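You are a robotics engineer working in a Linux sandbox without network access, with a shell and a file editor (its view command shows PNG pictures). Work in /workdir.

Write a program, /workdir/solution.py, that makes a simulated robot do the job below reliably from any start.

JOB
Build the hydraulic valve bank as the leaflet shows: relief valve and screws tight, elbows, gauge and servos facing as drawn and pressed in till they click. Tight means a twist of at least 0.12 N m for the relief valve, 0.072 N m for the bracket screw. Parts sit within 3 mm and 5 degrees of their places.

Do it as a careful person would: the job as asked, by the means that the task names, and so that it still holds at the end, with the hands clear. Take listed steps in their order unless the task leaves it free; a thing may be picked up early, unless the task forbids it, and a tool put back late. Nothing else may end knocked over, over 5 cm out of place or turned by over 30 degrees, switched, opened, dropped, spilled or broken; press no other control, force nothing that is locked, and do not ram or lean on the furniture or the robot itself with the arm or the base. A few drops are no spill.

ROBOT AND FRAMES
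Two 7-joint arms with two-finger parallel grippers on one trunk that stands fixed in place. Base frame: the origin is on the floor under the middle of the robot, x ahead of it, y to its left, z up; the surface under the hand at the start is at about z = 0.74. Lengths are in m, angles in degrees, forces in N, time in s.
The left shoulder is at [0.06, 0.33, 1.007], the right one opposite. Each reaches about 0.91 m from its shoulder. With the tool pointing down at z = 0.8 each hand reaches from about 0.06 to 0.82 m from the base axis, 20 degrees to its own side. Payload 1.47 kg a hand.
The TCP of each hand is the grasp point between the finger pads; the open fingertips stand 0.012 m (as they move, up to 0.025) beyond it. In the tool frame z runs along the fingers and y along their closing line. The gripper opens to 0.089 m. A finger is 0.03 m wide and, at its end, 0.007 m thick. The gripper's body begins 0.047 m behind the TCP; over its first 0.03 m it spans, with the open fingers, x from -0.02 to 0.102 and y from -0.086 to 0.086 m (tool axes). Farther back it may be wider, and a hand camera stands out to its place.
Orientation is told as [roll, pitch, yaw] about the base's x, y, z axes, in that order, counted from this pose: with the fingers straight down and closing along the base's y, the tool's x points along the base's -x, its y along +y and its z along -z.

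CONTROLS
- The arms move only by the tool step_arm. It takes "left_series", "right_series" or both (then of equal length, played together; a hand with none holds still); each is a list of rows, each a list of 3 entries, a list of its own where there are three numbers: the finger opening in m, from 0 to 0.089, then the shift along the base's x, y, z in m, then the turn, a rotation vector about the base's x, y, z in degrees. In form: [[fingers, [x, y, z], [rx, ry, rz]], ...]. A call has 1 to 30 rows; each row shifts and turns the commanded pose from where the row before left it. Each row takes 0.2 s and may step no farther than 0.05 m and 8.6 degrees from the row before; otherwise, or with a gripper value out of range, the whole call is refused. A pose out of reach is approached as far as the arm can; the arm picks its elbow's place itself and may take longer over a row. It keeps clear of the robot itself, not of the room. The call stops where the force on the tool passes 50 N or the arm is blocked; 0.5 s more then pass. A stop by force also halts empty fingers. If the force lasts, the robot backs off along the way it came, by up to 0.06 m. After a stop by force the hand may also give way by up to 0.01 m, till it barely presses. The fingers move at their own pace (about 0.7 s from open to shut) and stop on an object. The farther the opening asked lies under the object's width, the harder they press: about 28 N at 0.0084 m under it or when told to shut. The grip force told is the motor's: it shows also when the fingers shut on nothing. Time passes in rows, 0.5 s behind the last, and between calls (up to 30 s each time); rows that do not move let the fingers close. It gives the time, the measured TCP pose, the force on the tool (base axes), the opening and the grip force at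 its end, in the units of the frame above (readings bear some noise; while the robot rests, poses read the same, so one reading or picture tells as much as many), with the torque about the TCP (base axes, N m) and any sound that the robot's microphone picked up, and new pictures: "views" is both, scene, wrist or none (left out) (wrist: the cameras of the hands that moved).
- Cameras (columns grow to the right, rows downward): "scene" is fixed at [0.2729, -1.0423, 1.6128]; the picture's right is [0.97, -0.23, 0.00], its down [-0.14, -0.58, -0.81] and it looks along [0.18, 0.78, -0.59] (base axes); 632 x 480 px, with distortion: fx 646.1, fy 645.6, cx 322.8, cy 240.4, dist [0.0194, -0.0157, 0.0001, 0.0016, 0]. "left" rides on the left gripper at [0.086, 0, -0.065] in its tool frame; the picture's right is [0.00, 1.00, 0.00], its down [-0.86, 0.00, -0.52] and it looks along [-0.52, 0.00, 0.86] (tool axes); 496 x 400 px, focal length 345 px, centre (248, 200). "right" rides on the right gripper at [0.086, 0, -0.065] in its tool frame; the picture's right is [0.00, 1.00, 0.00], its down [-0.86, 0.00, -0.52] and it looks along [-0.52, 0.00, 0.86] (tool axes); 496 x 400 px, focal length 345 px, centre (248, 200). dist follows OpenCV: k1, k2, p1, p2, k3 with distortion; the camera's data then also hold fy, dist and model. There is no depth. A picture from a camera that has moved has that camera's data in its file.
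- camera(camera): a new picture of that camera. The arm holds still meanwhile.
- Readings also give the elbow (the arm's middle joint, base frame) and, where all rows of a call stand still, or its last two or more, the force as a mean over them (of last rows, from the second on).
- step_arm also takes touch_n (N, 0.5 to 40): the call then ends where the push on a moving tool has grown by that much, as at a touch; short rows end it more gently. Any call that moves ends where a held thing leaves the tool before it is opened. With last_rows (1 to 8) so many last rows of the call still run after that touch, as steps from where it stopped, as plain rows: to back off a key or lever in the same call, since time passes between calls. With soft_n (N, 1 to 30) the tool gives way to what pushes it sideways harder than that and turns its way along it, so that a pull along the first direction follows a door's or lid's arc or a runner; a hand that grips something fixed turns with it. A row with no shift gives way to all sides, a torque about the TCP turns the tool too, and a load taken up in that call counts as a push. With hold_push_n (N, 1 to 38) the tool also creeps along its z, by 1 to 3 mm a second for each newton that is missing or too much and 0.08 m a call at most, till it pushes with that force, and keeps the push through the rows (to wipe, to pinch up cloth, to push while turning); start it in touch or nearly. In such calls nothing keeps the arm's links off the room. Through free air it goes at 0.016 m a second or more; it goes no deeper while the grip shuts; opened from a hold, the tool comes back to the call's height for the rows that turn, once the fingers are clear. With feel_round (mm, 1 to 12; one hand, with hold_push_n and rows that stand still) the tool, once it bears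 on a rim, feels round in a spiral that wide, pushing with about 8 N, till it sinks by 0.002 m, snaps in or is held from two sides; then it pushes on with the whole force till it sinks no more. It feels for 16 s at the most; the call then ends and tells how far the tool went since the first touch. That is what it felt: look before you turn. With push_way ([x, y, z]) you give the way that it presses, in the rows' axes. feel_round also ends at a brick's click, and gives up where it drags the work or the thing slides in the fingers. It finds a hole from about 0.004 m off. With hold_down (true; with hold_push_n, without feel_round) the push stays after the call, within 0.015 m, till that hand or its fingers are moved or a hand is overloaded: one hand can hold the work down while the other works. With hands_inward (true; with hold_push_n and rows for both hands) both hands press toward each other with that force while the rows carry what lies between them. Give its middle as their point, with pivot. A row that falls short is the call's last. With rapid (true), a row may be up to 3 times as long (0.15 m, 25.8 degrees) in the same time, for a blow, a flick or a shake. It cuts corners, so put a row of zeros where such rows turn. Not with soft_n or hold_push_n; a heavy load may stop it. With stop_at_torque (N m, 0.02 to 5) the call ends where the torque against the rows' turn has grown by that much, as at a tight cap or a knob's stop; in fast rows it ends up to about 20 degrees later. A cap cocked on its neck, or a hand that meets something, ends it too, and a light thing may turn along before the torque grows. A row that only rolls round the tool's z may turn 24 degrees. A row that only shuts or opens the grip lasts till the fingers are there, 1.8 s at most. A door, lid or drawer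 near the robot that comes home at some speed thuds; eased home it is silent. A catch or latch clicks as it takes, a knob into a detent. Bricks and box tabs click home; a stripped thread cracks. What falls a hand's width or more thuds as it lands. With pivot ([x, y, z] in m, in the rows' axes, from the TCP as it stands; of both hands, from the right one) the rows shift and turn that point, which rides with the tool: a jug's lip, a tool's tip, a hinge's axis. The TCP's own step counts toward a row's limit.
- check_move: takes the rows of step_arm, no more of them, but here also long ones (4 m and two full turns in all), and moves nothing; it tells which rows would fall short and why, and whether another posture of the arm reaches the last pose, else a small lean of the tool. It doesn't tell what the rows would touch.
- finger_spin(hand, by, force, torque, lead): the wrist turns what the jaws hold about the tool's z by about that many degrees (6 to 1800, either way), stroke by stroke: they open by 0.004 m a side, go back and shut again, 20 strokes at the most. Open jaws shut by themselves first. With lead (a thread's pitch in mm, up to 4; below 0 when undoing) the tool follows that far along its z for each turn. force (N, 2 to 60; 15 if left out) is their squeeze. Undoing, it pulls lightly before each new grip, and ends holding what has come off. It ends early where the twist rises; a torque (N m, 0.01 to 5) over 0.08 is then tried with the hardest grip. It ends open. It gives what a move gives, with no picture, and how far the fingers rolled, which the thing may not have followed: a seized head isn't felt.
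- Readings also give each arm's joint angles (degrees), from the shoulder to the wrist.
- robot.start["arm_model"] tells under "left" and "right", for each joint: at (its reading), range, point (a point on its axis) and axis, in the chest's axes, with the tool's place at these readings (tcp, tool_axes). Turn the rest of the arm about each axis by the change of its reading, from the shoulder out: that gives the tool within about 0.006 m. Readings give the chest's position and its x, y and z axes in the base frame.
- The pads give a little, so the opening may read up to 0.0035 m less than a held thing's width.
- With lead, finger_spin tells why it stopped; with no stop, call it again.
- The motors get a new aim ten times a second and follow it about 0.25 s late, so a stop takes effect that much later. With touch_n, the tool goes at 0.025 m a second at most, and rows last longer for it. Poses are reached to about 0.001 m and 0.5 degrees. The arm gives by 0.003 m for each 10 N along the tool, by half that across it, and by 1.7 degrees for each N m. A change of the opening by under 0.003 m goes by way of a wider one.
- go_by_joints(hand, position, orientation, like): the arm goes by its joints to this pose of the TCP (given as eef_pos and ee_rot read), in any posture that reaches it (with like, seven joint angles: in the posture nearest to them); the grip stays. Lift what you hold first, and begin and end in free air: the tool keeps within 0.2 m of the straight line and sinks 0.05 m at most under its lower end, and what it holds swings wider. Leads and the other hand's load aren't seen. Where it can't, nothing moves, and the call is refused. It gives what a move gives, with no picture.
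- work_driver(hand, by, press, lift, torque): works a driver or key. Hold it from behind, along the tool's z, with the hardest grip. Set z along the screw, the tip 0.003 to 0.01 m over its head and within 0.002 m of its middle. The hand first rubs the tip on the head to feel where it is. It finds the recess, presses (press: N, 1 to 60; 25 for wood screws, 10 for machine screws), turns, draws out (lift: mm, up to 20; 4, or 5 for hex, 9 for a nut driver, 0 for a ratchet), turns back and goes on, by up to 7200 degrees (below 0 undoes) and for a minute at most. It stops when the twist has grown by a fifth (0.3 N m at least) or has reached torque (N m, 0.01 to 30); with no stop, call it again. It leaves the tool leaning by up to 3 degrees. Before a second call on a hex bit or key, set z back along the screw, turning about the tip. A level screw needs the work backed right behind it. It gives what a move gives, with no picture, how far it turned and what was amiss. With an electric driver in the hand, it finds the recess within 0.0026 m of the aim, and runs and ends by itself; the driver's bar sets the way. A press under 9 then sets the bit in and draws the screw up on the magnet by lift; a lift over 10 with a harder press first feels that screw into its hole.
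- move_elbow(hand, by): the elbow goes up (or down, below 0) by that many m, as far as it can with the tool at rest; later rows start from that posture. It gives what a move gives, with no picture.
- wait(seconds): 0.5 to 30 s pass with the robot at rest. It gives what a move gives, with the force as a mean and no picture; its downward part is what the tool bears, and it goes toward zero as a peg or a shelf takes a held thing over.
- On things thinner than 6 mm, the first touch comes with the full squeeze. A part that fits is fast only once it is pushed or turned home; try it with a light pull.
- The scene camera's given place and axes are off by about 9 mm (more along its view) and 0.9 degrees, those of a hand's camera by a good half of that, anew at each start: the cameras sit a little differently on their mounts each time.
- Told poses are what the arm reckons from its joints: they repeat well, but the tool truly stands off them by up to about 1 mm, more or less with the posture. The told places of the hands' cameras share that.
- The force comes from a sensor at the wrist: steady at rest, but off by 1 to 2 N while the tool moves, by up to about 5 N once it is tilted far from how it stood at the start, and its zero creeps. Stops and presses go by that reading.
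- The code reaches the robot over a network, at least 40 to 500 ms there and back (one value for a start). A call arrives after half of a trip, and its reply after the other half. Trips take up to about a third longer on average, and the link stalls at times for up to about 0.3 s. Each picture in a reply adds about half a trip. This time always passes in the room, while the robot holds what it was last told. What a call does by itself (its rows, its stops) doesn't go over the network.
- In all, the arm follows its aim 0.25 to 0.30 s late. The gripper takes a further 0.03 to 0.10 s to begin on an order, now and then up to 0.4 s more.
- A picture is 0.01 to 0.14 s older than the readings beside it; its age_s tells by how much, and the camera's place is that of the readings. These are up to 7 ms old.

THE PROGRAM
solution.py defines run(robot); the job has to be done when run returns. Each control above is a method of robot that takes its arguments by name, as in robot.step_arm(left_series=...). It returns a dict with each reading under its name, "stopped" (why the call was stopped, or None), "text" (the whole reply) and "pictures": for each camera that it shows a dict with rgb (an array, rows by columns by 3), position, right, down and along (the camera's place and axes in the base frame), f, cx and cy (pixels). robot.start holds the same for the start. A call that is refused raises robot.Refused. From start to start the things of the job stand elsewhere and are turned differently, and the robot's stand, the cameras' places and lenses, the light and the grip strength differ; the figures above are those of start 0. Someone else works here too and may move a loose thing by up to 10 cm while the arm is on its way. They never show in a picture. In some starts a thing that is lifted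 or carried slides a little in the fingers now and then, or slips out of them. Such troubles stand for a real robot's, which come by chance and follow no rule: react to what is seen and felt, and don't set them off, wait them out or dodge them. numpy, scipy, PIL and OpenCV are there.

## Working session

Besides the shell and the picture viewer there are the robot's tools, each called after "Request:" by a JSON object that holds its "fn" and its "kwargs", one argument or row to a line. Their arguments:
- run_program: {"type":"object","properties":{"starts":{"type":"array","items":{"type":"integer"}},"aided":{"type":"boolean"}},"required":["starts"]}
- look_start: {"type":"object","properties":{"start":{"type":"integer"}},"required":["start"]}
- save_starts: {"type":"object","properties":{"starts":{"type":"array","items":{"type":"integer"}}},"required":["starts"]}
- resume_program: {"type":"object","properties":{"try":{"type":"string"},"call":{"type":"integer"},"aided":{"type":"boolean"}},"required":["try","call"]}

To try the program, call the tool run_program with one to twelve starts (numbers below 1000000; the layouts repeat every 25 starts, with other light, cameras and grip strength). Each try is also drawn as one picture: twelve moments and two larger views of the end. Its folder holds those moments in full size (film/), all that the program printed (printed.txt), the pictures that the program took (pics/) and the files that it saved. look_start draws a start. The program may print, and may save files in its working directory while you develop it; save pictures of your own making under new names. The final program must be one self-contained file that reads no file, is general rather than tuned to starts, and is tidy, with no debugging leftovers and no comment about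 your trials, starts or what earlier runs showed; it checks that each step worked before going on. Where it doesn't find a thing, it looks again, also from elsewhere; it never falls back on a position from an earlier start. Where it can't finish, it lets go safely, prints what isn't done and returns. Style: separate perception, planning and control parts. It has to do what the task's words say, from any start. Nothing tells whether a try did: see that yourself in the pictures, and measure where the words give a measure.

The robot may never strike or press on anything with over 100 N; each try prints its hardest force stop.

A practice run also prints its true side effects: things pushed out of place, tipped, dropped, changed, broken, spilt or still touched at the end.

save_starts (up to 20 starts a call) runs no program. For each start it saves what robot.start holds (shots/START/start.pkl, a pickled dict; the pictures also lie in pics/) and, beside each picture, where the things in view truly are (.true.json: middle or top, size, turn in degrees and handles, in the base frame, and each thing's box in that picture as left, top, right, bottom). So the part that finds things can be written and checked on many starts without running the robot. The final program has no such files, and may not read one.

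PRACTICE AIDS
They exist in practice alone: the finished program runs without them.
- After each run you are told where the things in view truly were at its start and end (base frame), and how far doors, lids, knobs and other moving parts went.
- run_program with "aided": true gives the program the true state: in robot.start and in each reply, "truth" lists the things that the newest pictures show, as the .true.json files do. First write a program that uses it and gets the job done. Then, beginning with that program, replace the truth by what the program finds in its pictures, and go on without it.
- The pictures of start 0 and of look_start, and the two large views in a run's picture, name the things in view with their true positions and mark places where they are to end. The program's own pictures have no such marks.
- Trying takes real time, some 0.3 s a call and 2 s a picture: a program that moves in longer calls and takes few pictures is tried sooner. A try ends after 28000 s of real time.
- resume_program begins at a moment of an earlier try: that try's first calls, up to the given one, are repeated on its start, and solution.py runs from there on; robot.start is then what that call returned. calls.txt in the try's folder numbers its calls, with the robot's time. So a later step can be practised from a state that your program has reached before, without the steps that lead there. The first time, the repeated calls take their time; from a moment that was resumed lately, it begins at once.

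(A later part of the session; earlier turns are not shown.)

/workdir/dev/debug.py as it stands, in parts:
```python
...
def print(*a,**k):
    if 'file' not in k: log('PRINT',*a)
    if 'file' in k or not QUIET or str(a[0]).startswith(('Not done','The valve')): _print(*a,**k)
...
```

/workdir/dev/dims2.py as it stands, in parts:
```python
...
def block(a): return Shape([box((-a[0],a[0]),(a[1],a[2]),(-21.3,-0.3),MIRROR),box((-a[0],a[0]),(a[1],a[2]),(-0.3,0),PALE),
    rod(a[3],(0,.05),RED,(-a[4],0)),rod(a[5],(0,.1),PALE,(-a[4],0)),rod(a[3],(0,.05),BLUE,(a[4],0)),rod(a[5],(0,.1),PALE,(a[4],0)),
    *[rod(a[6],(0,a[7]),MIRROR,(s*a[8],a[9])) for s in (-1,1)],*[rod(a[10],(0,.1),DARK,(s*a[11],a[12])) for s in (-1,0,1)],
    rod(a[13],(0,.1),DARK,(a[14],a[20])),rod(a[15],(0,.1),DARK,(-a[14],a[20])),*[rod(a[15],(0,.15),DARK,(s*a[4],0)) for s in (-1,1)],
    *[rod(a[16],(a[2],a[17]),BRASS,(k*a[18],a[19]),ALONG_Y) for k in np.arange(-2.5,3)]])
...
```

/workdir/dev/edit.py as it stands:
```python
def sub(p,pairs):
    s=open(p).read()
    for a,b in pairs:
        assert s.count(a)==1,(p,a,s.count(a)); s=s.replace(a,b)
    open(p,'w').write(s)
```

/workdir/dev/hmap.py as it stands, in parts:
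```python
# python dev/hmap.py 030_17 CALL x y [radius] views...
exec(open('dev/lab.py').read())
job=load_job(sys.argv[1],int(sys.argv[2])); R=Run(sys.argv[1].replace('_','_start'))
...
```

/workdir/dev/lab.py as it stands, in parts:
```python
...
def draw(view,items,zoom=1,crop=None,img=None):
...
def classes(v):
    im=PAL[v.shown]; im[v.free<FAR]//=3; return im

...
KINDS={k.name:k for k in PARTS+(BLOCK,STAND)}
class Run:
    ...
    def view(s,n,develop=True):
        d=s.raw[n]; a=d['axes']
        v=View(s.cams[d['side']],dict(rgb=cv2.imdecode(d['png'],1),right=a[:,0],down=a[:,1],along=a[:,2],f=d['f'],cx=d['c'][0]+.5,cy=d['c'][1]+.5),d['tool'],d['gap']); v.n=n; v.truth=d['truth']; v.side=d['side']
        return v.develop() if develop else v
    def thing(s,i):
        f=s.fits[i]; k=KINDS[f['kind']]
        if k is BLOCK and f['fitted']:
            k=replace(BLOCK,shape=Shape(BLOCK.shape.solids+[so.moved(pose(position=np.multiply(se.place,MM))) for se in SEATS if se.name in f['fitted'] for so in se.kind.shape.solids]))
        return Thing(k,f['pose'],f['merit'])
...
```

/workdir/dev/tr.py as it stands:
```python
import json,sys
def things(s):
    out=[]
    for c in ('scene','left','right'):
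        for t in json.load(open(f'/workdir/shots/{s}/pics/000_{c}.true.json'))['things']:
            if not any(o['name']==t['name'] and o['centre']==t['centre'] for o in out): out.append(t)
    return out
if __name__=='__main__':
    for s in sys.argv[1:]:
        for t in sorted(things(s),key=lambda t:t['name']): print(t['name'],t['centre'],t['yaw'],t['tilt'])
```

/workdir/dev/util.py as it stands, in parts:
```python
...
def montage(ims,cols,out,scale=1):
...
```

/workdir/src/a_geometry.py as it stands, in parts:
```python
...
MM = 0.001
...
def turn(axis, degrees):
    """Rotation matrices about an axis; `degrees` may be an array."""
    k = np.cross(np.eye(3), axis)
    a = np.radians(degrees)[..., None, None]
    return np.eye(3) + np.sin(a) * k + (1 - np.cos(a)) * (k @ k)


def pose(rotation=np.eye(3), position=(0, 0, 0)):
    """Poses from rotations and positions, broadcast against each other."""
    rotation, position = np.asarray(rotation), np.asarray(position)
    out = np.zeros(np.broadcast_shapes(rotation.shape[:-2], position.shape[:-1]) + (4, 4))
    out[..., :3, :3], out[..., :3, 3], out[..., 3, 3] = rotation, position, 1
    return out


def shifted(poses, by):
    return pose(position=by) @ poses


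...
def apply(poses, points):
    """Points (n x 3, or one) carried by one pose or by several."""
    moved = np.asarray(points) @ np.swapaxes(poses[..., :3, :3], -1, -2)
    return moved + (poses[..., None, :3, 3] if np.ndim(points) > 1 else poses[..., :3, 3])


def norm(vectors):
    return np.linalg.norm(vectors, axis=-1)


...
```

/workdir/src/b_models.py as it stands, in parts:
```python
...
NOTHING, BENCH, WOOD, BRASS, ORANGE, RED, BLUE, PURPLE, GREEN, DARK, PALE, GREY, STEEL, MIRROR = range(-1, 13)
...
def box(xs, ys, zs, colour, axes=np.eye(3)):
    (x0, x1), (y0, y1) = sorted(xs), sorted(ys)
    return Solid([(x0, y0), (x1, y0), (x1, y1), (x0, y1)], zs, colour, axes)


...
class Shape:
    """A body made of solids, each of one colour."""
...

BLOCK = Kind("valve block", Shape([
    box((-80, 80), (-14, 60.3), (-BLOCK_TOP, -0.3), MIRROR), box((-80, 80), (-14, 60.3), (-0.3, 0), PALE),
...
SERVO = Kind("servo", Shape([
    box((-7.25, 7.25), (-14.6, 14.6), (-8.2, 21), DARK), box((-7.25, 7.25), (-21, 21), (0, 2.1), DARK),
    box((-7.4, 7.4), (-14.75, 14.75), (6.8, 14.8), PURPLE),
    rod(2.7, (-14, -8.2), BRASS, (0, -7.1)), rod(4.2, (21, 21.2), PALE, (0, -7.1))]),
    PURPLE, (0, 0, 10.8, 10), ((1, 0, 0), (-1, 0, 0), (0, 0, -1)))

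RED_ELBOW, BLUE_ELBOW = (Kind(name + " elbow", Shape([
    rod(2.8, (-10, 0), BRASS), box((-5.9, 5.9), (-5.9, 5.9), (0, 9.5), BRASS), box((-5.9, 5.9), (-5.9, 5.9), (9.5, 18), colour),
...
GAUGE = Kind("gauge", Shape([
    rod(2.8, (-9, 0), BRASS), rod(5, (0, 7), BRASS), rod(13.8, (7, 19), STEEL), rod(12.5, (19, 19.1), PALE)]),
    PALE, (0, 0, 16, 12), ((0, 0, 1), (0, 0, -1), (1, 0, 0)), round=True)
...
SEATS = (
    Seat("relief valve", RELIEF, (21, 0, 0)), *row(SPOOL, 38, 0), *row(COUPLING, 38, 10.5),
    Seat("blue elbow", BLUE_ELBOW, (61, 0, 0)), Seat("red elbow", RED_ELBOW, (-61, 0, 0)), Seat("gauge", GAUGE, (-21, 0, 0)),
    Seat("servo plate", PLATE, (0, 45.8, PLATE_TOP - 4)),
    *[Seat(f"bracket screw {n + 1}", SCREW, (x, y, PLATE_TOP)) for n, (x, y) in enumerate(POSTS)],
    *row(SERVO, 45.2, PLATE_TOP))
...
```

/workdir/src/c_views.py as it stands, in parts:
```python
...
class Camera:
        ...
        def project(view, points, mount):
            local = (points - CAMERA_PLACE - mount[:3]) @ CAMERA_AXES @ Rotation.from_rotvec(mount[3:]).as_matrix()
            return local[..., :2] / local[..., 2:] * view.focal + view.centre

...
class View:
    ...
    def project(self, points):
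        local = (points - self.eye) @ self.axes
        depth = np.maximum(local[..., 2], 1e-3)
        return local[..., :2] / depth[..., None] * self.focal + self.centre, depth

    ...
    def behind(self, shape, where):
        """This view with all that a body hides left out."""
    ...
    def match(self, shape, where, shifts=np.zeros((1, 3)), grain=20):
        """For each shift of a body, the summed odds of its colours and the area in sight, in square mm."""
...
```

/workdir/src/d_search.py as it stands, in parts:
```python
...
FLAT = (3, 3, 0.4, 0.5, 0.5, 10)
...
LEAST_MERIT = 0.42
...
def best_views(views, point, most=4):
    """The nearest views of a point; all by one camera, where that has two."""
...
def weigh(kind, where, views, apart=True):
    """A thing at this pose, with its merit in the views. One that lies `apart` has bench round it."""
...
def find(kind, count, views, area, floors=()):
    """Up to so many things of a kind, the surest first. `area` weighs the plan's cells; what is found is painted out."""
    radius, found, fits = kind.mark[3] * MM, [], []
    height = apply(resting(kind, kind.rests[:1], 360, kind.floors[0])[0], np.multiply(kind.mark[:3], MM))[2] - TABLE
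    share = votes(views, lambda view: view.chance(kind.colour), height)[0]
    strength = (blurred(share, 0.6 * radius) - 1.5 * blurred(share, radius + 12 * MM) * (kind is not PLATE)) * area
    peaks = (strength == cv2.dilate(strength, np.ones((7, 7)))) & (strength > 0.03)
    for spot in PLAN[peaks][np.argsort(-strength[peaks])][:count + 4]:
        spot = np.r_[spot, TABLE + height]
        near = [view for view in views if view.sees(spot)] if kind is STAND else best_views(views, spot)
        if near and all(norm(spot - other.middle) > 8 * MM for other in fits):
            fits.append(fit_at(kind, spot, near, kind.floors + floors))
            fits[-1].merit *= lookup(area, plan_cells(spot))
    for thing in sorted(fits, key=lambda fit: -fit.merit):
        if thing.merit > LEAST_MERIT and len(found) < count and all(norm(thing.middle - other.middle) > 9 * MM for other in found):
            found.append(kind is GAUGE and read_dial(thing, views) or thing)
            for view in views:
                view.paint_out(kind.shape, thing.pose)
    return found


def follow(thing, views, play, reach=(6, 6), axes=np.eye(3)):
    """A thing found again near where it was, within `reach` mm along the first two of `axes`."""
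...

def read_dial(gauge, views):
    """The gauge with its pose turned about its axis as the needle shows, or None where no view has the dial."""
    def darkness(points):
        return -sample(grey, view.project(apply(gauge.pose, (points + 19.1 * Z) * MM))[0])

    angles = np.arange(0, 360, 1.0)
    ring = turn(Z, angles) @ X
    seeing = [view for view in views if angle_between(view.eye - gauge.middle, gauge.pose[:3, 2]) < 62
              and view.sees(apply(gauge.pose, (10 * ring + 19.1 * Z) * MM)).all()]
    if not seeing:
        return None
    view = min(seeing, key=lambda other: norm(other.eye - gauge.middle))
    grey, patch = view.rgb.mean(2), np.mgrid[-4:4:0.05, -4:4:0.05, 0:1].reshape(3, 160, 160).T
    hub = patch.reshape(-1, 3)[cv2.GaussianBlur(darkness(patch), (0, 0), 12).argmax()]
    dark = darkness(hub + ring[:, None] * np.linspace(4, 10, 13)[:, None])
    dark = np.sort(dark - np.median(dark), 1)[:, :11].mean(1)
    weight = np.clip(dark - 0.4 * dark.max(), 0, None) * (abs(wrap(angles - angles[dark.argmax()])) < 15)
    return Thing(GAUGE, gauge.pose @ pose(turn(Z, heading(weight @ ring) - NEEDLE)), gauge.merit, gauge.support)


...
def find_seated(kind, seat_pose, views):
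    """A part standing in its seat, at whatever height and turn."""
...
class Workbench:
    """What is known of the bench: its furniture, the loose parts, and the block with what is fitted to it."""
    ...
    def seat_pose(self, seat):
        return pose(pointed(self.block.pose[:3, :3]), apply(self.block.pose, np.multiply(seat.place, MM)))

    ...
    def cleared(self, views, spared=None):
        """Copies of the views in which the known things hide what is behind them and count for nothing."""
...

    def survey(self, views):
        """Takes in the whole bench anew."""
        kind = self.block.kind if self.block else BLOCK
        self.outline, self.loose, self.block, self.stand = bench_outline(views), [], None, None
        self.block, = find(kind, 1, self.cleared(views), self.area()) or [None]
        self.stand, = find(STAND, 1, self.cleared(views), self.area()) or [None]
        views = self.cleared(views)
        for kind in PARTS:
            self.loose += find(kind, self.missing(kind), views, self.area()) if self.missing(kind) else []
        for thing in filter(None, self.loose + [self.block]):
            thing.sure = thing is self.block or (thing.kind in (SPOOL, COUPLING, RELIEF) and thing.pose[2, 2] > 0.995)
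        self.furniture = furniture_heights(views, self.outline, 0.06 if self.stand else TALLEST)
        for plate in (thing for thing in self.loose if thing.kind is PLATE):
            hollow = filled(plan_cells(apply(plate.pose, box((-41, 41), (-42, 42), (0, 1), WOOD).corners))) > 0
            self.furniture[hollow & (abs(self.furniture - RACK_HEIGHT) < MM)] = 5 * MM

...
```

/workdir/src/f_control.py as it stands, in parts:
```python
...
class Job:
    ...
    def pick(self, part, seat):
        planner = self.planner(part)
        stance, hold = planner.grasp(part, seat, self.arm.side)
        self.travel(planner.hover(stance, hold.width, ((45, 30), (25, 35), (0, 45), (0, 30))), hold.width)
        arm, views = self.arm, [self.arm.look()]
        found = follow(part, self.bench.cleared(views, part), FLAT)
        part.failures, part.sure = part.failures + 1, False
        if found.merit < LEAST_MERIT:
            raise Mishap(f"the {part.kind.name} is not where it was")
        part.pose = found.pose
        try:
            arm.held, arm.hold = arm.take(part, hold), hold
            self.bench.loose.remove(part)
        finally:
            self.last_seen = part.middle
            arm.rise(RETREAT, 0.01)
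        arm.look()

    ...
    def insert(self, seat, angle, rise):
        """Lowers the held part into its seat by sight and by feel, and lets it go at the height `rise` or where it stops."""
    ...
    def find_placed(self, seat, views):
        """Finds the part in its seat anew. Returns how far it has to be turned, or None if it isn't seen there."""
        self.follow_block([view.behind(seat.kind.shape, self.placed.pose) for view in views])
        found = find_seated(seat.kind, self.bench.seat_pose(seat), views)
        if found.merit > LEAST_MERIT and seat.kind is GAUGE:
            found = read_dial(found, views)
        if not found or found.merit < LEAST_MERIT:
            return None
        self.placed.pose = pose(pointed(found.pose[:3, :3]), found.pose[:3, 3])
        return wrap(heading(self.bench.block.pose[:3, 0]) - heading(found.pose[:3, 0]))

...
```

View /workdir/tmp/a.png

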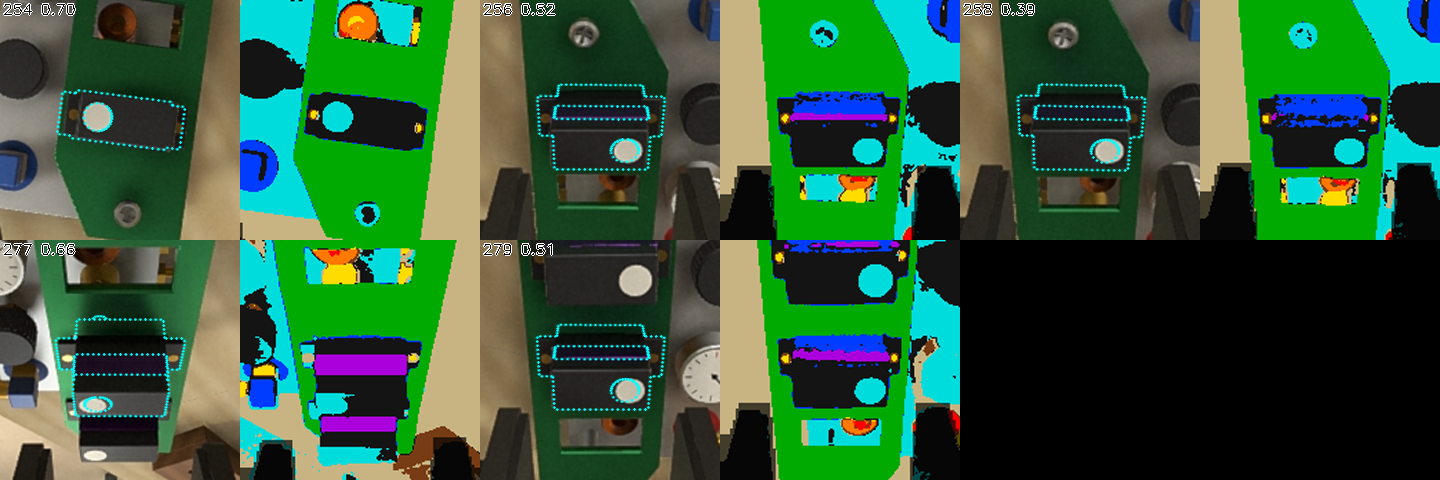

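```bash
cd /workdir && cat > tmp/e.py <<'EOF'
import sys; sys.path.insert(0,'dev')
from edit import sub
sub('src/b_models.py',[('''RED_ELBOW, BLUE_ELBOW = (''','''SERVO_MARKS = Shape([box((-7.25, 7.25), (-14.6, 14.6), (-8.2, 21), MIRROR), *SERVO.shape.solids[3:]])

RED_ELBOW, BLUE_ELBOW = (''')])
sub('src/d_search.py',[
("found.append(kind is GAUGE and read_dial(thing, views) or thing)","found.append(faced(thing, best_views(views, thing.middle)) or thing)"),
('''def read_dial(gauge, views):''','''def faced(thing, views):
    """A thing turned about its axis as its small marks show: the gauge's needle, or the servo's shaft and dot."""
    if thing.kind is SERVO:
        return replace(thing, pose=max(thing.pose @ pose(turn(Z, [0, 180])), key=lambda where: sum(
            view.match(SERVO_MARKS, where, grain=50)[0][0] for view in views)))
    return read_dial(thing, views) if thing.kind is GAUGE else thing


def read_dial(gauge, views):'''),
('''    def survey(self, views):''','''    def before_block(self, views):
        """The views without what is behind the block or sunk into it."""
        return [view.behind(self.block.kind.shape, shifted(self.block.pose, -MM * Z)) for view in views]

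    def survey(self, views):'''),
])
sub('src/f_control.py',[
("found = follow(part, self.bench.cleared(views, part), FLAT)","found = follow(part, self.bench.before_block(views), FLAT)"),
('''        found = find_seated(seat.kind, self.bench.seat_pose(seat), views)
        if found.merit > LEAST_MERIT and seat.kind is GAUGE:
            found = read_dial(found, views)
''','''        found = faced(find_seated(seat.kind, self.bench.seat_pose(seat), self.bench.before_block(views)), views)
'''),
])
EOF
python tmp/e.py; cat > tmp/t.py <<'EOF'
exec(open('dev/lab.py').read())
for name in ('030_7','030_0','030_17'):
    R=Run(name.replace('_','_start'))
    for i,f in enumerate(R.fits):
        if f['tag']=='fit' and f['kind']=='servo' and f['merit']>0.5:
            vs=[R.view(n) for n in f['views']]; t=R.thing(i)
            print(name,i,len(vs),t.pose[2,:3],[round(float(sum(v.match(SERVO_MARKS,w,grain=50)[0][0] for v in vs))) for w in t.pose@pose(turn(Z,[0,180]))])
R=Run('030_start7'); last=None
for i,f in enumerate(R.fits):
    if f['kind']=='valve block': last=i
    if f['tag']=='seated' and not 180<i<235:
        b=R.thing(last); vs=[R.view(n) for n in f['views']]; k=KINDS[f['kind']]
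        seat=min((s for s in SEATS if s.kind is k),key=lambda s:norm(apply(b.pose,np.multiply(s.place,MM))-f['pose'][:3,3]))
        w=Workbench(); w.block=b; t=find_seated(k,w.seat_pose(seat),w.before_block(vs))
        tr=[x for v in vs for x in (v.truth or []) if norm(np.array(x['centre'])-t.middle)<0.012]
        print(i,seat.name,f"m{t.merit:.2f} was {f['merit']:.2f} h {(t.pose-w.seat_pose(seat))[2,3]*1000:.1f} was {(f['pose']-w.seat_pose(seat))[2,3]*1000:.1f}",'true z',tr[0]['centre'][2] if tr else None)
EOF
python tmp/t.py
```

```text
030_7 4 2 [-1.  0.  0.] [55, -175]
030_7 5 3 [-1.  0.  0.] [-113, -347]
030_7 6 3 [-1. -0.  0.] [-31, -331]
030_7 240 1 [-1.  0.  0.] [-56, -111]
030_7 241 2 [-1. -0.  0.] [10, -171]
030_7 244 2 [-1. -0.  0.] [107, -204]
030_7 261 2 [-1.   -0.    0.01] [104, -204]
030_7 264 2 [ 1. -0.  0.] [-181, 51]
030_7 267 2 [-1.  0. -0.] [52, -221]
030_7 282 2 [-1.  0. -0.] [115, -189]
030_7 285 2 [ 1. -0.  0.] [-182, 61]
030_0 4 3 [-1.  0. -0.] [56, -332]
030_0 5 4 [-1. -0. -0.] [148, -454]
030_0 6 4 [0.77 0.05 0.64] [458, -543]
030_17 4 3 [-1. -0. -0.] [111, -343]
030_17 5 4 [-1. -0. -0.] [30, -498]
030_17 6 4 [-0.01  0.11  0.99] [738, -724]
30 relief valve m0.96 was 0.97 h 3.4 was 3.6 true z 0.771
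32 relief valve m0.96 was 0.95 h 3.0 was 3.2 true z 0.771
34 relief valve m0.97 was 0.96 h -0.7 was -0.7 true z 0.767
44 spool 1 m0.83 was 0.58 h -0.6 was -0.6 true z 0.761
54 spool 2 m0.82 was 0.67 h 0.0 was 0.4 true z 0.767
64 spool 3 m0.84 was 0.71 h -0.5 was -0.5 true z 0.761
74 coupling 1 m0.87 was 0.87 h 0.8 was 0.8 true z 0.78
84 coupling 2 m0.88 was 0.88 h 0.5 was 0.5 true z 0.78
94 coupling 3 m0.85 was 0.85 h -0.7 was -0.7 true z 0.78
106 blue elbow m0.80 was 0.80 h 1.5 was 1.5 true z 0.767
108 blue elbow m0.78 was 0.76 h 1.7 was 1.7 true z 0.767
110 blue elbow m0.77 was 0.76 h 0.7 was 0.6 true z 0.766
121 red elbow m0.85 was 0.82 h 0.2 was 0.2 true z 0.766
123 red elbow m0.83 was 0.81 h 0.8 was 0.8 true z 0.766
127 red elbow m0.77 was 0.77 h 0.9 was 1.2 true z 0.766
129 red elbow m0.87 was 0.87 h 0.8 was 0.9 true z 0.766
131 red elbow m0.87 was 0.87 h 1.2 was 1.2 true z 0.766
133 red elbow m0.88 was 0.88 h 1.1 was 1.1 true z 0.766
135 red elbow m0.87 was 0.87 h 0.9 was 1.0 true z 0.766
137 red elbow m0.87 was 0.87 h 1.1 was 1.1 true z 0.766
139 red elbow m0.88 was 0.88 h 1.1 was 1.1 true z 0.766
150 gauge m0.63 was 0.98 h 10.2 was -0.7 true z 0.766
162 servo plate m0.97 was 0.97 h 1.0 was 1.0 true z 0.794
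173 bracket screw 1 m0.75 was 0.68 h 2.5 was 3.5 true z 0.799
175 bracket screw 1 m0.74 was 0.59 h 3.0 was 3.6 true z 0.799
177 bracket screw 1 m0.75 was 0.57 h 2.6 was 3.8 true z 0.799
179 bracket screw 1 m0.74 was 0.59 h 2.5 was 3.6 true z 0.799
235 bracket screw 2 m0.72 was 0.57 h 1.7 was 5.7 true z None
237 bracket screw 2 m0.72 was 0.50 h 1.9 was 6.4 true z None
239 bracket screw 2 m0.75 was 0.47 h 1.3 was 1.7 true z None
254 servo 3 m0.74 was 0.70 h 2.3 was 2.3 true z 0.803
256 servo 3 m0.60 was 0.52 h 2.7 was 3.0 true z 0.803
258 servo 3 m0.46 was 0.39 h 1.1 was 1.2 true z 0.802
260 servo 3 m0.62 was 0.57 h 0.5 was 0.7 true z 0.802
277 servo 2 m0.77 was 0.66 h 0.2 was 0.2 true z 0.794
279 servo 2 m0.61 was 0.51 h 0.4 was 0.4 true z 0.794
281 servo 2 m0.61 was 0.50 h 0.4 was 0.9 true z 0.794
295 servo 1 m0.67 was 0.67 h 2.2 was 2.4 true z 0.803
```

```bash
cd /workdir && cat > tmp/t.py <<'EOF'
exec(open('dev/lab.py').read())
R=Run('030_start7'); last=None; ims=[]
for i,f in enumerate(R.fits):
    if f['kind']=='valve block': last=i
    if i in (150,173,175,235,239,258):
        b=R.thing(last); vs=[R.view(n) for n in f['views']]; k=KINDS[f['kind']]
        seat=min((s for s in SEATS if s.kind is k),key=lambda s:norm(apply(b.pose,np.multiply(s.place,MM))-f['pose'][:3,3]))
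        w=Workbench(); w.block=b; vs=w.before_block(vs); sp=w.seat_pose(seat); t=find_seated(k,sp,vs)
        print(i,[f"{weigh(k,shifted(sp,h*MM*Z),vs,False).merit:.2f}" for h in range(-1,10)],[round(float(vs[0].match(k.shape,shifted(sp,h*MM*Z))[0][0])) for h in range(-1,10)])
        r=int(max(25,1.6*k.shape.radius*vs[0].focal/vs[0].project(t.middle)[1]))
        ims+=[cv2.resize(draw(vs[0],[(k.shape,t.pose)],zoom=120/r,crop=(t.middle,r)),(240,240)),cv2.resize(draw(vs[0],[],zoom=120/r,crop=(t.middle,r),img=classes(vs[0])),(240,240))]
montage(ims,6,'tmp/a.png')
EOF
python tmp/t.py
```

```text
150 ['0.91', '0.91', '0.84', '0.69', '0.59', '0.57', '0.59', '0.59', '0.57', '0.56', '0.60'] [1825, 1828, 1822, 1848, 1810, 1839, 1801, 1788, 1806, 1789, 1799]
173 ['0.56', '0.68', '0.72', '0.75', '0.75', '0.74', '0.73', '0.71', '0.70', '0.68', '0.64'] [83, 84, 113, 137, 119, 133, 108, 101, 109, 92, 75]
175 ['0.42', '0.53', '0.64', '0.70', '0.74', '0.73', '0.71', '0.63', '0.60', '0.55', '0.46'] [18, 47, 80, 105, 117, 119, 102, 95, 90, 82, 56]
235 ['0.51', '0.66', '0.71', '0.74', '0.71', '0.66', '0.67', '0.64', '0.55', '0.47', '0.41'] [46, 70, 100, 117, 109, 94, 83, 74, 59, 37, 17]
239 ['0.62', '0.68', '0.73', '0.73', '0.63', '0.54', '0.59', '0.59', '0.51', '0.44', '0.39'] [67, 86, 107, 110, 101, 92, 83, 69, 50, 24, 7]
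258 ['0.32', '0.40', '0.39', '0.35', '0.31', '0.34', '0.31', '0.29', '0.30', '0.28', '0.24'] [303, 348, 302, 168, 279, 88, -303, -422, -465, -752, -827]
```

View /workdir/tmp/a.png

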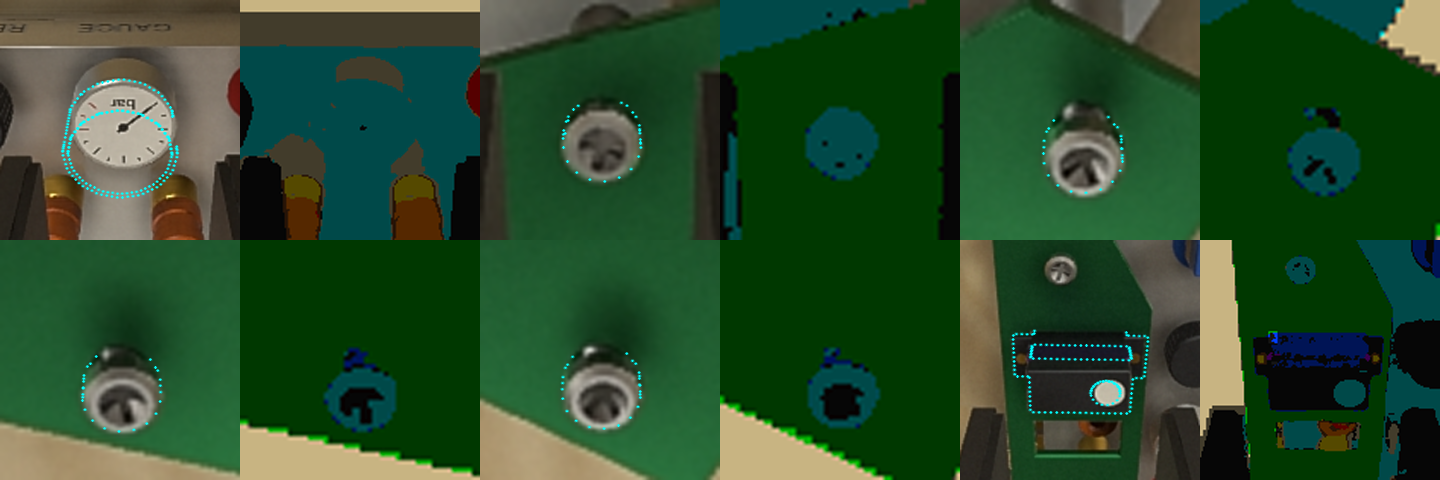

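```bash
cd /workdir && wc -l src/*.py && cat src/a_geometry.py src/b_models.py
```

```text
   85 src/a_geometry.py
  214 src/b_models.py
  330 src/c_views.py
  333 src/d_search.py
  493 src/e_planning.py
  475 src/f_control.py
 1930 total
"""Builds the hydraulic valve bank as its leaflet shows.

The file has five parts: geometry, models of the things, perception, planning and control.
Poses are 4 x 4 matrices in the base frame, in metres; shapes are written in millimetres.
"""
import contextlib
import copy
import functools
import itertools
import re
from dataclasses import dataclass, replace

import cv2
import numpy as np
from scipy.optimize import least_squares
from scipy.spatial.transform import Rotation

# ======================================================================================
# Geometry
# ======================================================================================

MM = 0.001
TABLE = 0.74
X, Y, Z = np.eye(3)
TOOL_DOWN = np.diag([-1.0, 1.0, -1.0])


def turn(axis, degrees):
    """Rotation matrices about an axis; `degrees` may be an array."""
    k = np.cross(np.eye(3), axis)
    a = np.radians(degrees)[..., None, None]
    return np.eye(3) + np.sin(a) * k + (1 - np.cos(a)) * (k @ k)


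def pose(rotation=np.eye(3), position=(0, 0, 0)):
    """Poses from rotations and positions, broadcast against each other."""
    rotation, position = np.asarray(rotation), np.asarray(position)
    out = np.zeros(np.broadcast_shapes(rotation.shape[:-2], position.shape[:-1]) + (4, 4))
    out[..., :3, :3], out[..., :3, 3], out[..., 3, 3] = rotation, position, 1
    return out


def shifted(poses, by):
    return pose(position=by) @ poses


def inverse(poses):
    back = np.swapaxes(poses[..., :3, :3], -1, -2)
    return pose(back, -(back @ poses[..., :3, 3:])[..., 0])


def apply(poses, points):
    """Points (n x 3, or one) carried by one pose or by several."""
    moved = np.asarray(points) @ np.swapaxes(poses[..., :3, :3], -1, -2)
    return moved + (poses[..., None, :3, 3] if np.ndim(points) > 1 else poses[..., :3, 3])


def norm(vectors):
    return np.linalg.norm(vectors, axis=-1)


def unit(vectors):
    return vectors / np.maximum(norm(vectors), 1e-12)[..., None]


def rotvec(rotation):
    return Rotation.from_matrix(rotation).as_rotvec()


def angle_between(a, b):
    return np.degrees(np.arccos(np.clip((unit(a) * unit(b)).sum(-1), -1, 1)))


def heading(vector):
    return np.degrees(np.arctan2(vector[..., 1], vector[..., 0]))


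def wrap(degrees):
    return (degrees + 180) % 360 - 180


def pointed(rotation, way=Z):
    """The nearest rotation whose z axis points the given way."""
    return Rotation.align_vectors([way], [rotation[:, 2]])[0].as_matrix() @ rotation

# ======================================================================================
# Models of the things
# ======================================================================================

NOTHING, BENCH, WOOD, BRASS, ORANGE, RED, BLUE, PURPLE, GREEN, DARK, PALE, GREY, STEEL, MIRROR = range(-1, 13)


class Solid:
    """A convex outline (counter-clockwise) drawn out along the z of `axes`."""

    def __init__(self, outline, heights, colour, axes=np.eye(3)):
        n = len(outline)
        here, after = np.arange(n), np.roll(np.arange(n), -1)
        corners = np.array([[x, y, z] for z in heights for x, y in outline]) * MM
        normals = np.vstack([unit(np.cross(corners[after] - corners[here], Z)), -Z, Z])
        self.offsets = (normals * corners[np.r_[here, 0, n]]).sum(1)
        self.corners, self.normals, self.colour = corners @ axes.T, normals @ axes.T, colour
        self.ends = self.corners[np.c_[np.r_[here, here + n, after], np.r_[after, after + n, after + n]]]
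        self.sides = self.normals[np.c_[np.r_[here, here, here], np.r_[here * 0 + n, here * 0 + n + 1, after]]]

    def moved(self, where):
        solid, rotation = copy.copy(self), where[:3, :3].T
        solid.corners, solid.ends = apply(where, self.corners), self.ends @ rotation + where[:3, 3]
        solid.normals, solid.sides = self.normals @ rotation, self.sides @ rotation
        solid.offsets = self.offsets + solid.normals @ where[:3, 3]
        return solid


def box(xs, ys, zs, colour, axes=np.eye(3)):
    (x0, x1), (y0, y1) = sorted(xs), sorted(ys)
    return Solid([(x0, y0), (x1, y0), (x1, y1), (x0, y1)], zs, colour, axes)


def rod(radius, zs, colour, at=(0, 0), axes=np.eye(3)):
    angles = np.radians(np.arange(0, 360, 22.5))
    return Solid(np.c_[np.cos(angles), np.sin(angles)] * radius * 1.013 + at, zs, colour, axes)


class Shape:
    """A body made of solids, each of one colour."""

    def __init__(self, solids):
        self.solids = solids
        most = max(len(s.offsets) for s in solids)
        self.normals = np.array([np.resize(s.normals, (most, 3)) for s in solids], np.float32)
        self.offsets = np.array([np.resize(s.offsets, most) for s in solids], np.float32)
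        self.colours = np.array([s.colour for s in solids])
        self.corners = np.vstack([s.corners for s in solids])
        self.ends = np.vstack([s.ends for s in solids])
        self.sides = np.vstack([s.sides for s in solids])
        self.middle = (self.corners.min(0) + self.corners.max(0)) / 2
        self.radius = norm(self.corners - self.middle).max()

    def cast(self, origin, rays):
        """How far along each ray the body is met, and in which colour."""
        gaps = (self.offsets - self.normals @ origin).T.astype(np.float32)[..., None]
        slopes = np.swapaxes(self.normals, 0, 1) @ rays.T.astype(np.float32) + np.float32(1e-12)
        with np.errstate(divide="ignore", invalid="ignore"):
            steps = gaps / slopes
        enter = np.where(slopes < 0, steps, 0).max(0)
        enter[enter >= np.where(slopes < 0, np.inf, steps).min(0)] = np.inf
        depth = enter.min(0)
        return depth, np.where(np.isfinite(depth), self.colours[enter.argmin(0)], NOTHING)

    def depth_inside(self, points):
        """How deep points lie in the body; below 0 outside it."""
        return (self.offsets - np.tensordot(np.float32(points), self.normals, (-1, -1))).min(-1).max(-1)

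    def skin(self, spacing):
        """Points spread over the whole surface."""
        grid = np.stack(np.meshgrid(*map(np.arange, self.corners.min(0), self.corners.max(0), [spacing] * 3)), -1).reshape(-1, 1, 3)
        depths = self.offsets - np.tensordot(grid[:, 0], self.normals, (-1, -1))
        point, solid = np.nonzero(abs(depths.min(2)) < spacing / 2)
        face = depths[point, solid].argmin(1)
        faces = grid[point, 0] + self.normals[solid, face] * depths[point, solid, face, None]
        points = np.vstack([self.corners, self.edge_points(spacing)[0], faces])
        points = points[abs(self.depth_inside(points)) < 0.1 * MM]
        return points[np.unique(np.round(points / spacing * 1.5), axis=0, return_index=True)[1]]

    def edge_points(self, spacing, chosen=slice(None)):
        """Points spread along the edges, and the edges' directions there."""
        start, run = self.ends[chosen, 0], self.ends[chosen, 1] - self.ends[chosen, 0]
        counts = np.maximum(1, np.round(norm(run) / spacing)).astype(int)
        edge = np.repeat(np.arange(len(counts)), counts)
        part = (np.arange(len(edge)) - (np.cumsum(counts) - counts)[edge] + 0.5) / counts[edge]
        return start[edge] + part[:, None] * run[edge], unit(run)[edge]

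    def outline(self, eye, spacing):
        """Points on the edges that are turned toward `eye`."""
        return self.edge_points(spacing, ((self.sides * (eye - self.ends[:, :1])).sum(2) > 0).any(1))


@dataclass(eq=False)
class Kind:
    """A kind of thing. Its z axis points up when it is fitted."""
    name: str
    shape: Shape
    colour: int                  # the colour that it is spotted by,
    mark: tuple                  # where the patch of that colour is, and its radius
    rests: tuple = ((0, 0, 1),)  # its directions that may point up when it lies on the bench
    round: bool = False
    floors: tuple = (0,)         # heights over the bench that it may lie at


ALONG_Y = turn(X, -90)
BLOCK_TOP = 21.3
POSTS = ((-67, 50), (67, 50))
BORES = ((-36, 38), (0, 38), (36, 38))

BLOCK = Kind("valve block", Shape([
    box((-80, 80), (-14, 60.3), (-BLOCK_TOP, -0.3), MIRROR), box((-80, 80), (-14, 60.3), (-0.3, 0), PALE),
    *[solid for x, colour in ((-61, RED), (61, BLUE)) for solid in (
        rod(10.9, (0, 0.05), colour, (x, 0)), rod(6.4, (0, 0.1), PALE, (x, 0)), rod(3.3, (0, 0.15), DARK, (x, 0)))],
    *[rod(5.1, (0, 32), MIRROR, at) for at in POSTS],
    *[rod(5.3, (0, 0.1), DARK, at) for at in BORES],
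    rod(4.4, (0, 0.1), DARK, (21, 0)), rod(3.4, (0, 0.1), DARK, (-21, 0)),
    *[rod(3.5, (60.3, 71), BRASS, (x + side, 11.4), ALONG_Y) for x, _ in BORES for side in (-7, 7)]]),
    BLUE, (61, 0, 0, 10))

STAND = Kind("tool stand", Shape([
    box((-57, 140), (-33, 33), (0, 70), MIRROR), rod(11, (90, 126), BRASS), rod(14, (126, 195), BRASS),
    box((68, 98), (-15, 30), (70, 116), MIRROR), box((64, 102), (-21, 21), (116, 225), GREEN)]),
    BRASS, (0, 0, 155, 14))

PLATE = Kind("servo plate", Shape([
    box((-44.4, 44.4), (-23.6, -16.4), (0, 4), GREEN), box((-44.4, 44.4), (15.6, 23.6), (0, 4), GREEN),
    box((-27.6, -8.2), (-23.6, 23.6), (0, 4), GREEN), box((8.2, 27.6), (-23.6, 23.6), (0, 4), GREEN),
    Solid([(44.4, -23.6), (52, -23.6), (77.5, -8.8), (77.5, 23.6), (44.4, 23.6)], (0, 4), GREEN),
    Solid([(-44.4, 23.6), (-77.5, 23.6), (-77.5, -8.8), (-52, -23.6), (-44.4, -23.6)], (0, 4), GREEN),
    *[rod(3.2, (4, 4.1), MIRROR, (x, 4.1)) for x, _ in POSTS]]),
    GREEN, (0, 3, 4, 40), floors=(14, 4))

SERVO = Kind("servo", Shape([
    box((-7.25, 7.25), (-14.6, 14.6), (-8.2, 21), DARK), box((-7.25, 7.25), (-21, 21), (0, 2.1), DARK),
    box((-7.4, 7.4), (-14.75, 14.75), (6.8, 14.8), PURPLE),
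    rod(2.7, (-14, -8.2), BRASS, (0, -7.1)), rod(4.2, (21, 21.2), PALE, (0, -7.1))]),
    PURPLE, (0, 0, 10.8, 10), ((1, 0, 0), (-1, 0, 0), (0, 0, -1)))

SERVO_MARKS = Shape([box((-7.25, 7.25), (-14.6, 14.6), (-8.2, 21), MIRROR), *SERVO.shape.solids[3:]])

RED_ELBOW, BLUE_ELBOW = (Kind(name + " elbow", Shape([
    rod(2.8, (-10, 0), BRASS), box((-5.9, 5.9), (-5.9, 5.9), (0, 9.5), BRASS), box((-5.9, 5.9), (-5.9, 5.9), (9.5, 18), colour),
    rod(4.2, (-12, -5.9), BRASS, (0, -11.7), ALONG_Y), rod(5.4, (-15, -12), colour, (0, -11.7), ALONG_Y)]),
    colour, (0, -3, 13, 7), ((1, 0, 0), (-1, 0, 0), (0, -1, 0), (0, 0, -1))) for name, colour in (("red", RED), ("blue", BLUE)))

GAUGE = Kind("gauge", Shape([
    rod(2.8, (-9, 0), BRASS), rod(5, (0, 7), BRASS), rod(13.8, (7, 19), STEEL), rod(12.5, (19, 19.1), PALE)]),
    PALE, (0, 0, 16, 12), ((0, 0, 1), (0, 0, -1), (1, 0, 0)), round=True)

RELIEF = Kind("relief valve", Shape([rod(3.8, (-8, 0), BRASS), rod(6.3, (0, 8), BRASS), rod(11.2, (8, 20), DARK)]),
              DARK, (0, 0, 14, 11), ((0, 0, 1), (0, 0, -1), (1, 0, 0), (16, 0, 7.4)), round=True)

SPOOL = Kind("spool", Shape([rod(4.8, (-16, 0), BRASS), rod(7.3, (0, 10.5), BRASS), rod(3, (10.5, 16.2), BRASS)]),
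             BRASS, (0, 0, 2, 8), ((0, 0, 1), (16, 0, 2.5)), round=True)

COUPLING = Kind("coupling", Shape([rod(7.4, (0, 16.5), ORANGE), rod(3, (-0.05, 16.55), MIRROR)]),
                ORANGE, (0, 0, 8, 8), ((0, 0, 1), (1, 0, 0)), round=True)

SCREW = Kind("bracket screw", Shape([rod(2.4, (-12, 0), GREY), rod(4.5, (0, 4), GREY)]),
             GREY, (0, 0, 1, 4), ((0, 0, 1), (0, 0, -1), (12, 0, 2.1)), round=True)

PARTS = (PLATE, SERVO, RED_ELBOW, BLUE_ELBOW, COUPLING, RELIEF, GAUGE, SPOOL, SCREW)
NEEDLE = -138.6


@dataclass(eq=False)
class Seat:
    """A place on the block, in mm, and the kind of part that belongs there."""
    name: str
    kind: Kind
    place: tuple


def row(kind, y, z):
    return [Seat(f"{kind.name} {n + 1}", kind, (x, y, z)) for n, (x, _) in enumerate(BORES)]


PLATE_TOP = 36.8
SEATS = (
    Seat("relief valve", RELIEF, (21, 0, 0)), *row(SPOOL, 38, 0), *row(COUPLING, 38, 10.5),
    Seat("blue elbow", BLUE_ELBOW, (61, 0, 0)), Seat("red elbow", RED_ELBOW, (-61, 0, 0)), Seat("gauge", GAUGE, (-21, 0, 0)),
    Seat("servo plate", PLATE, (0, 45.8, PLATE_TOP - 4)),
    *[Seat(f"bracket screw {n + 1}", SCREW, (x, y, PLATE_TOP)) for n, (x, y) in enumerate(POSTS)],
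    *row(SERVO, 45.2, PLATE_TOP))

CAMERA_PLACE = np.array([0.086, 0, -0.065])
CAMERA_PITCH = 31.13
CAMERA_AXES = turn(Y, -CAMERA_PITCH) @ turn(Z, 90)
FINGER_HALF_WIDTH = 15.7


def finger_reach(gap):
    """How far the fingertips stand beyond the TCP at this opening."""
    return np.sqrt(0.055 ** 2 - (gap / 2 - 0.009) ** 2) - 0.0305


def finger_solids(gap):
    """Tip, shank, knuckle and links of each finger."""
    g, tip, width = gap / 2 / MM, finger_reach(gap) / MM, (-FINGER_HALF_WIDTH, FINGER_HALF_WIDTH)
    solids = []
    for s in (-1, 1):
        link = [(s * y, z) for y, z in ((g + 2, tip - 42), (8, -47), (8, -70), (g + 44, -70), (g + 44, -48), (g + 17, tip - 36))]
        solids += [box(width, (s * g, s * (g + 7)), (tip - 12, tip), DARK),
                   box(width, (s * g, s * (g + 13)), (tip - 42, tip - 11), DARK),
                   box((-18, 18), (s * (g + 2), s * (g + 19)), (tip - 54, tip - 30), DARK),
                   Solid(cv2.convexHull(np.float32(link))[:, 0], (-16, 16), DARK, np.array([Y, Z, X]).T)]
    return solids


HAND_BODY = Shape([
    Solid([(-21, -47), (-26, -80), (-39, -110), (-39, -160), (39, -160), (39, -110), (27, -47)], (-55, 55), PALE, turn(X, 90)),
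    box((-59, -30), (-25, 25), (-127, -83), DARK),
    Solid([(30, -115), (30, -135), (104, -112), (116, -88), (82, -62), (68, -80)], (-18, 18), DARK, turn(X, 90)),
    rod(41, (-290, -160), PALE)])
```

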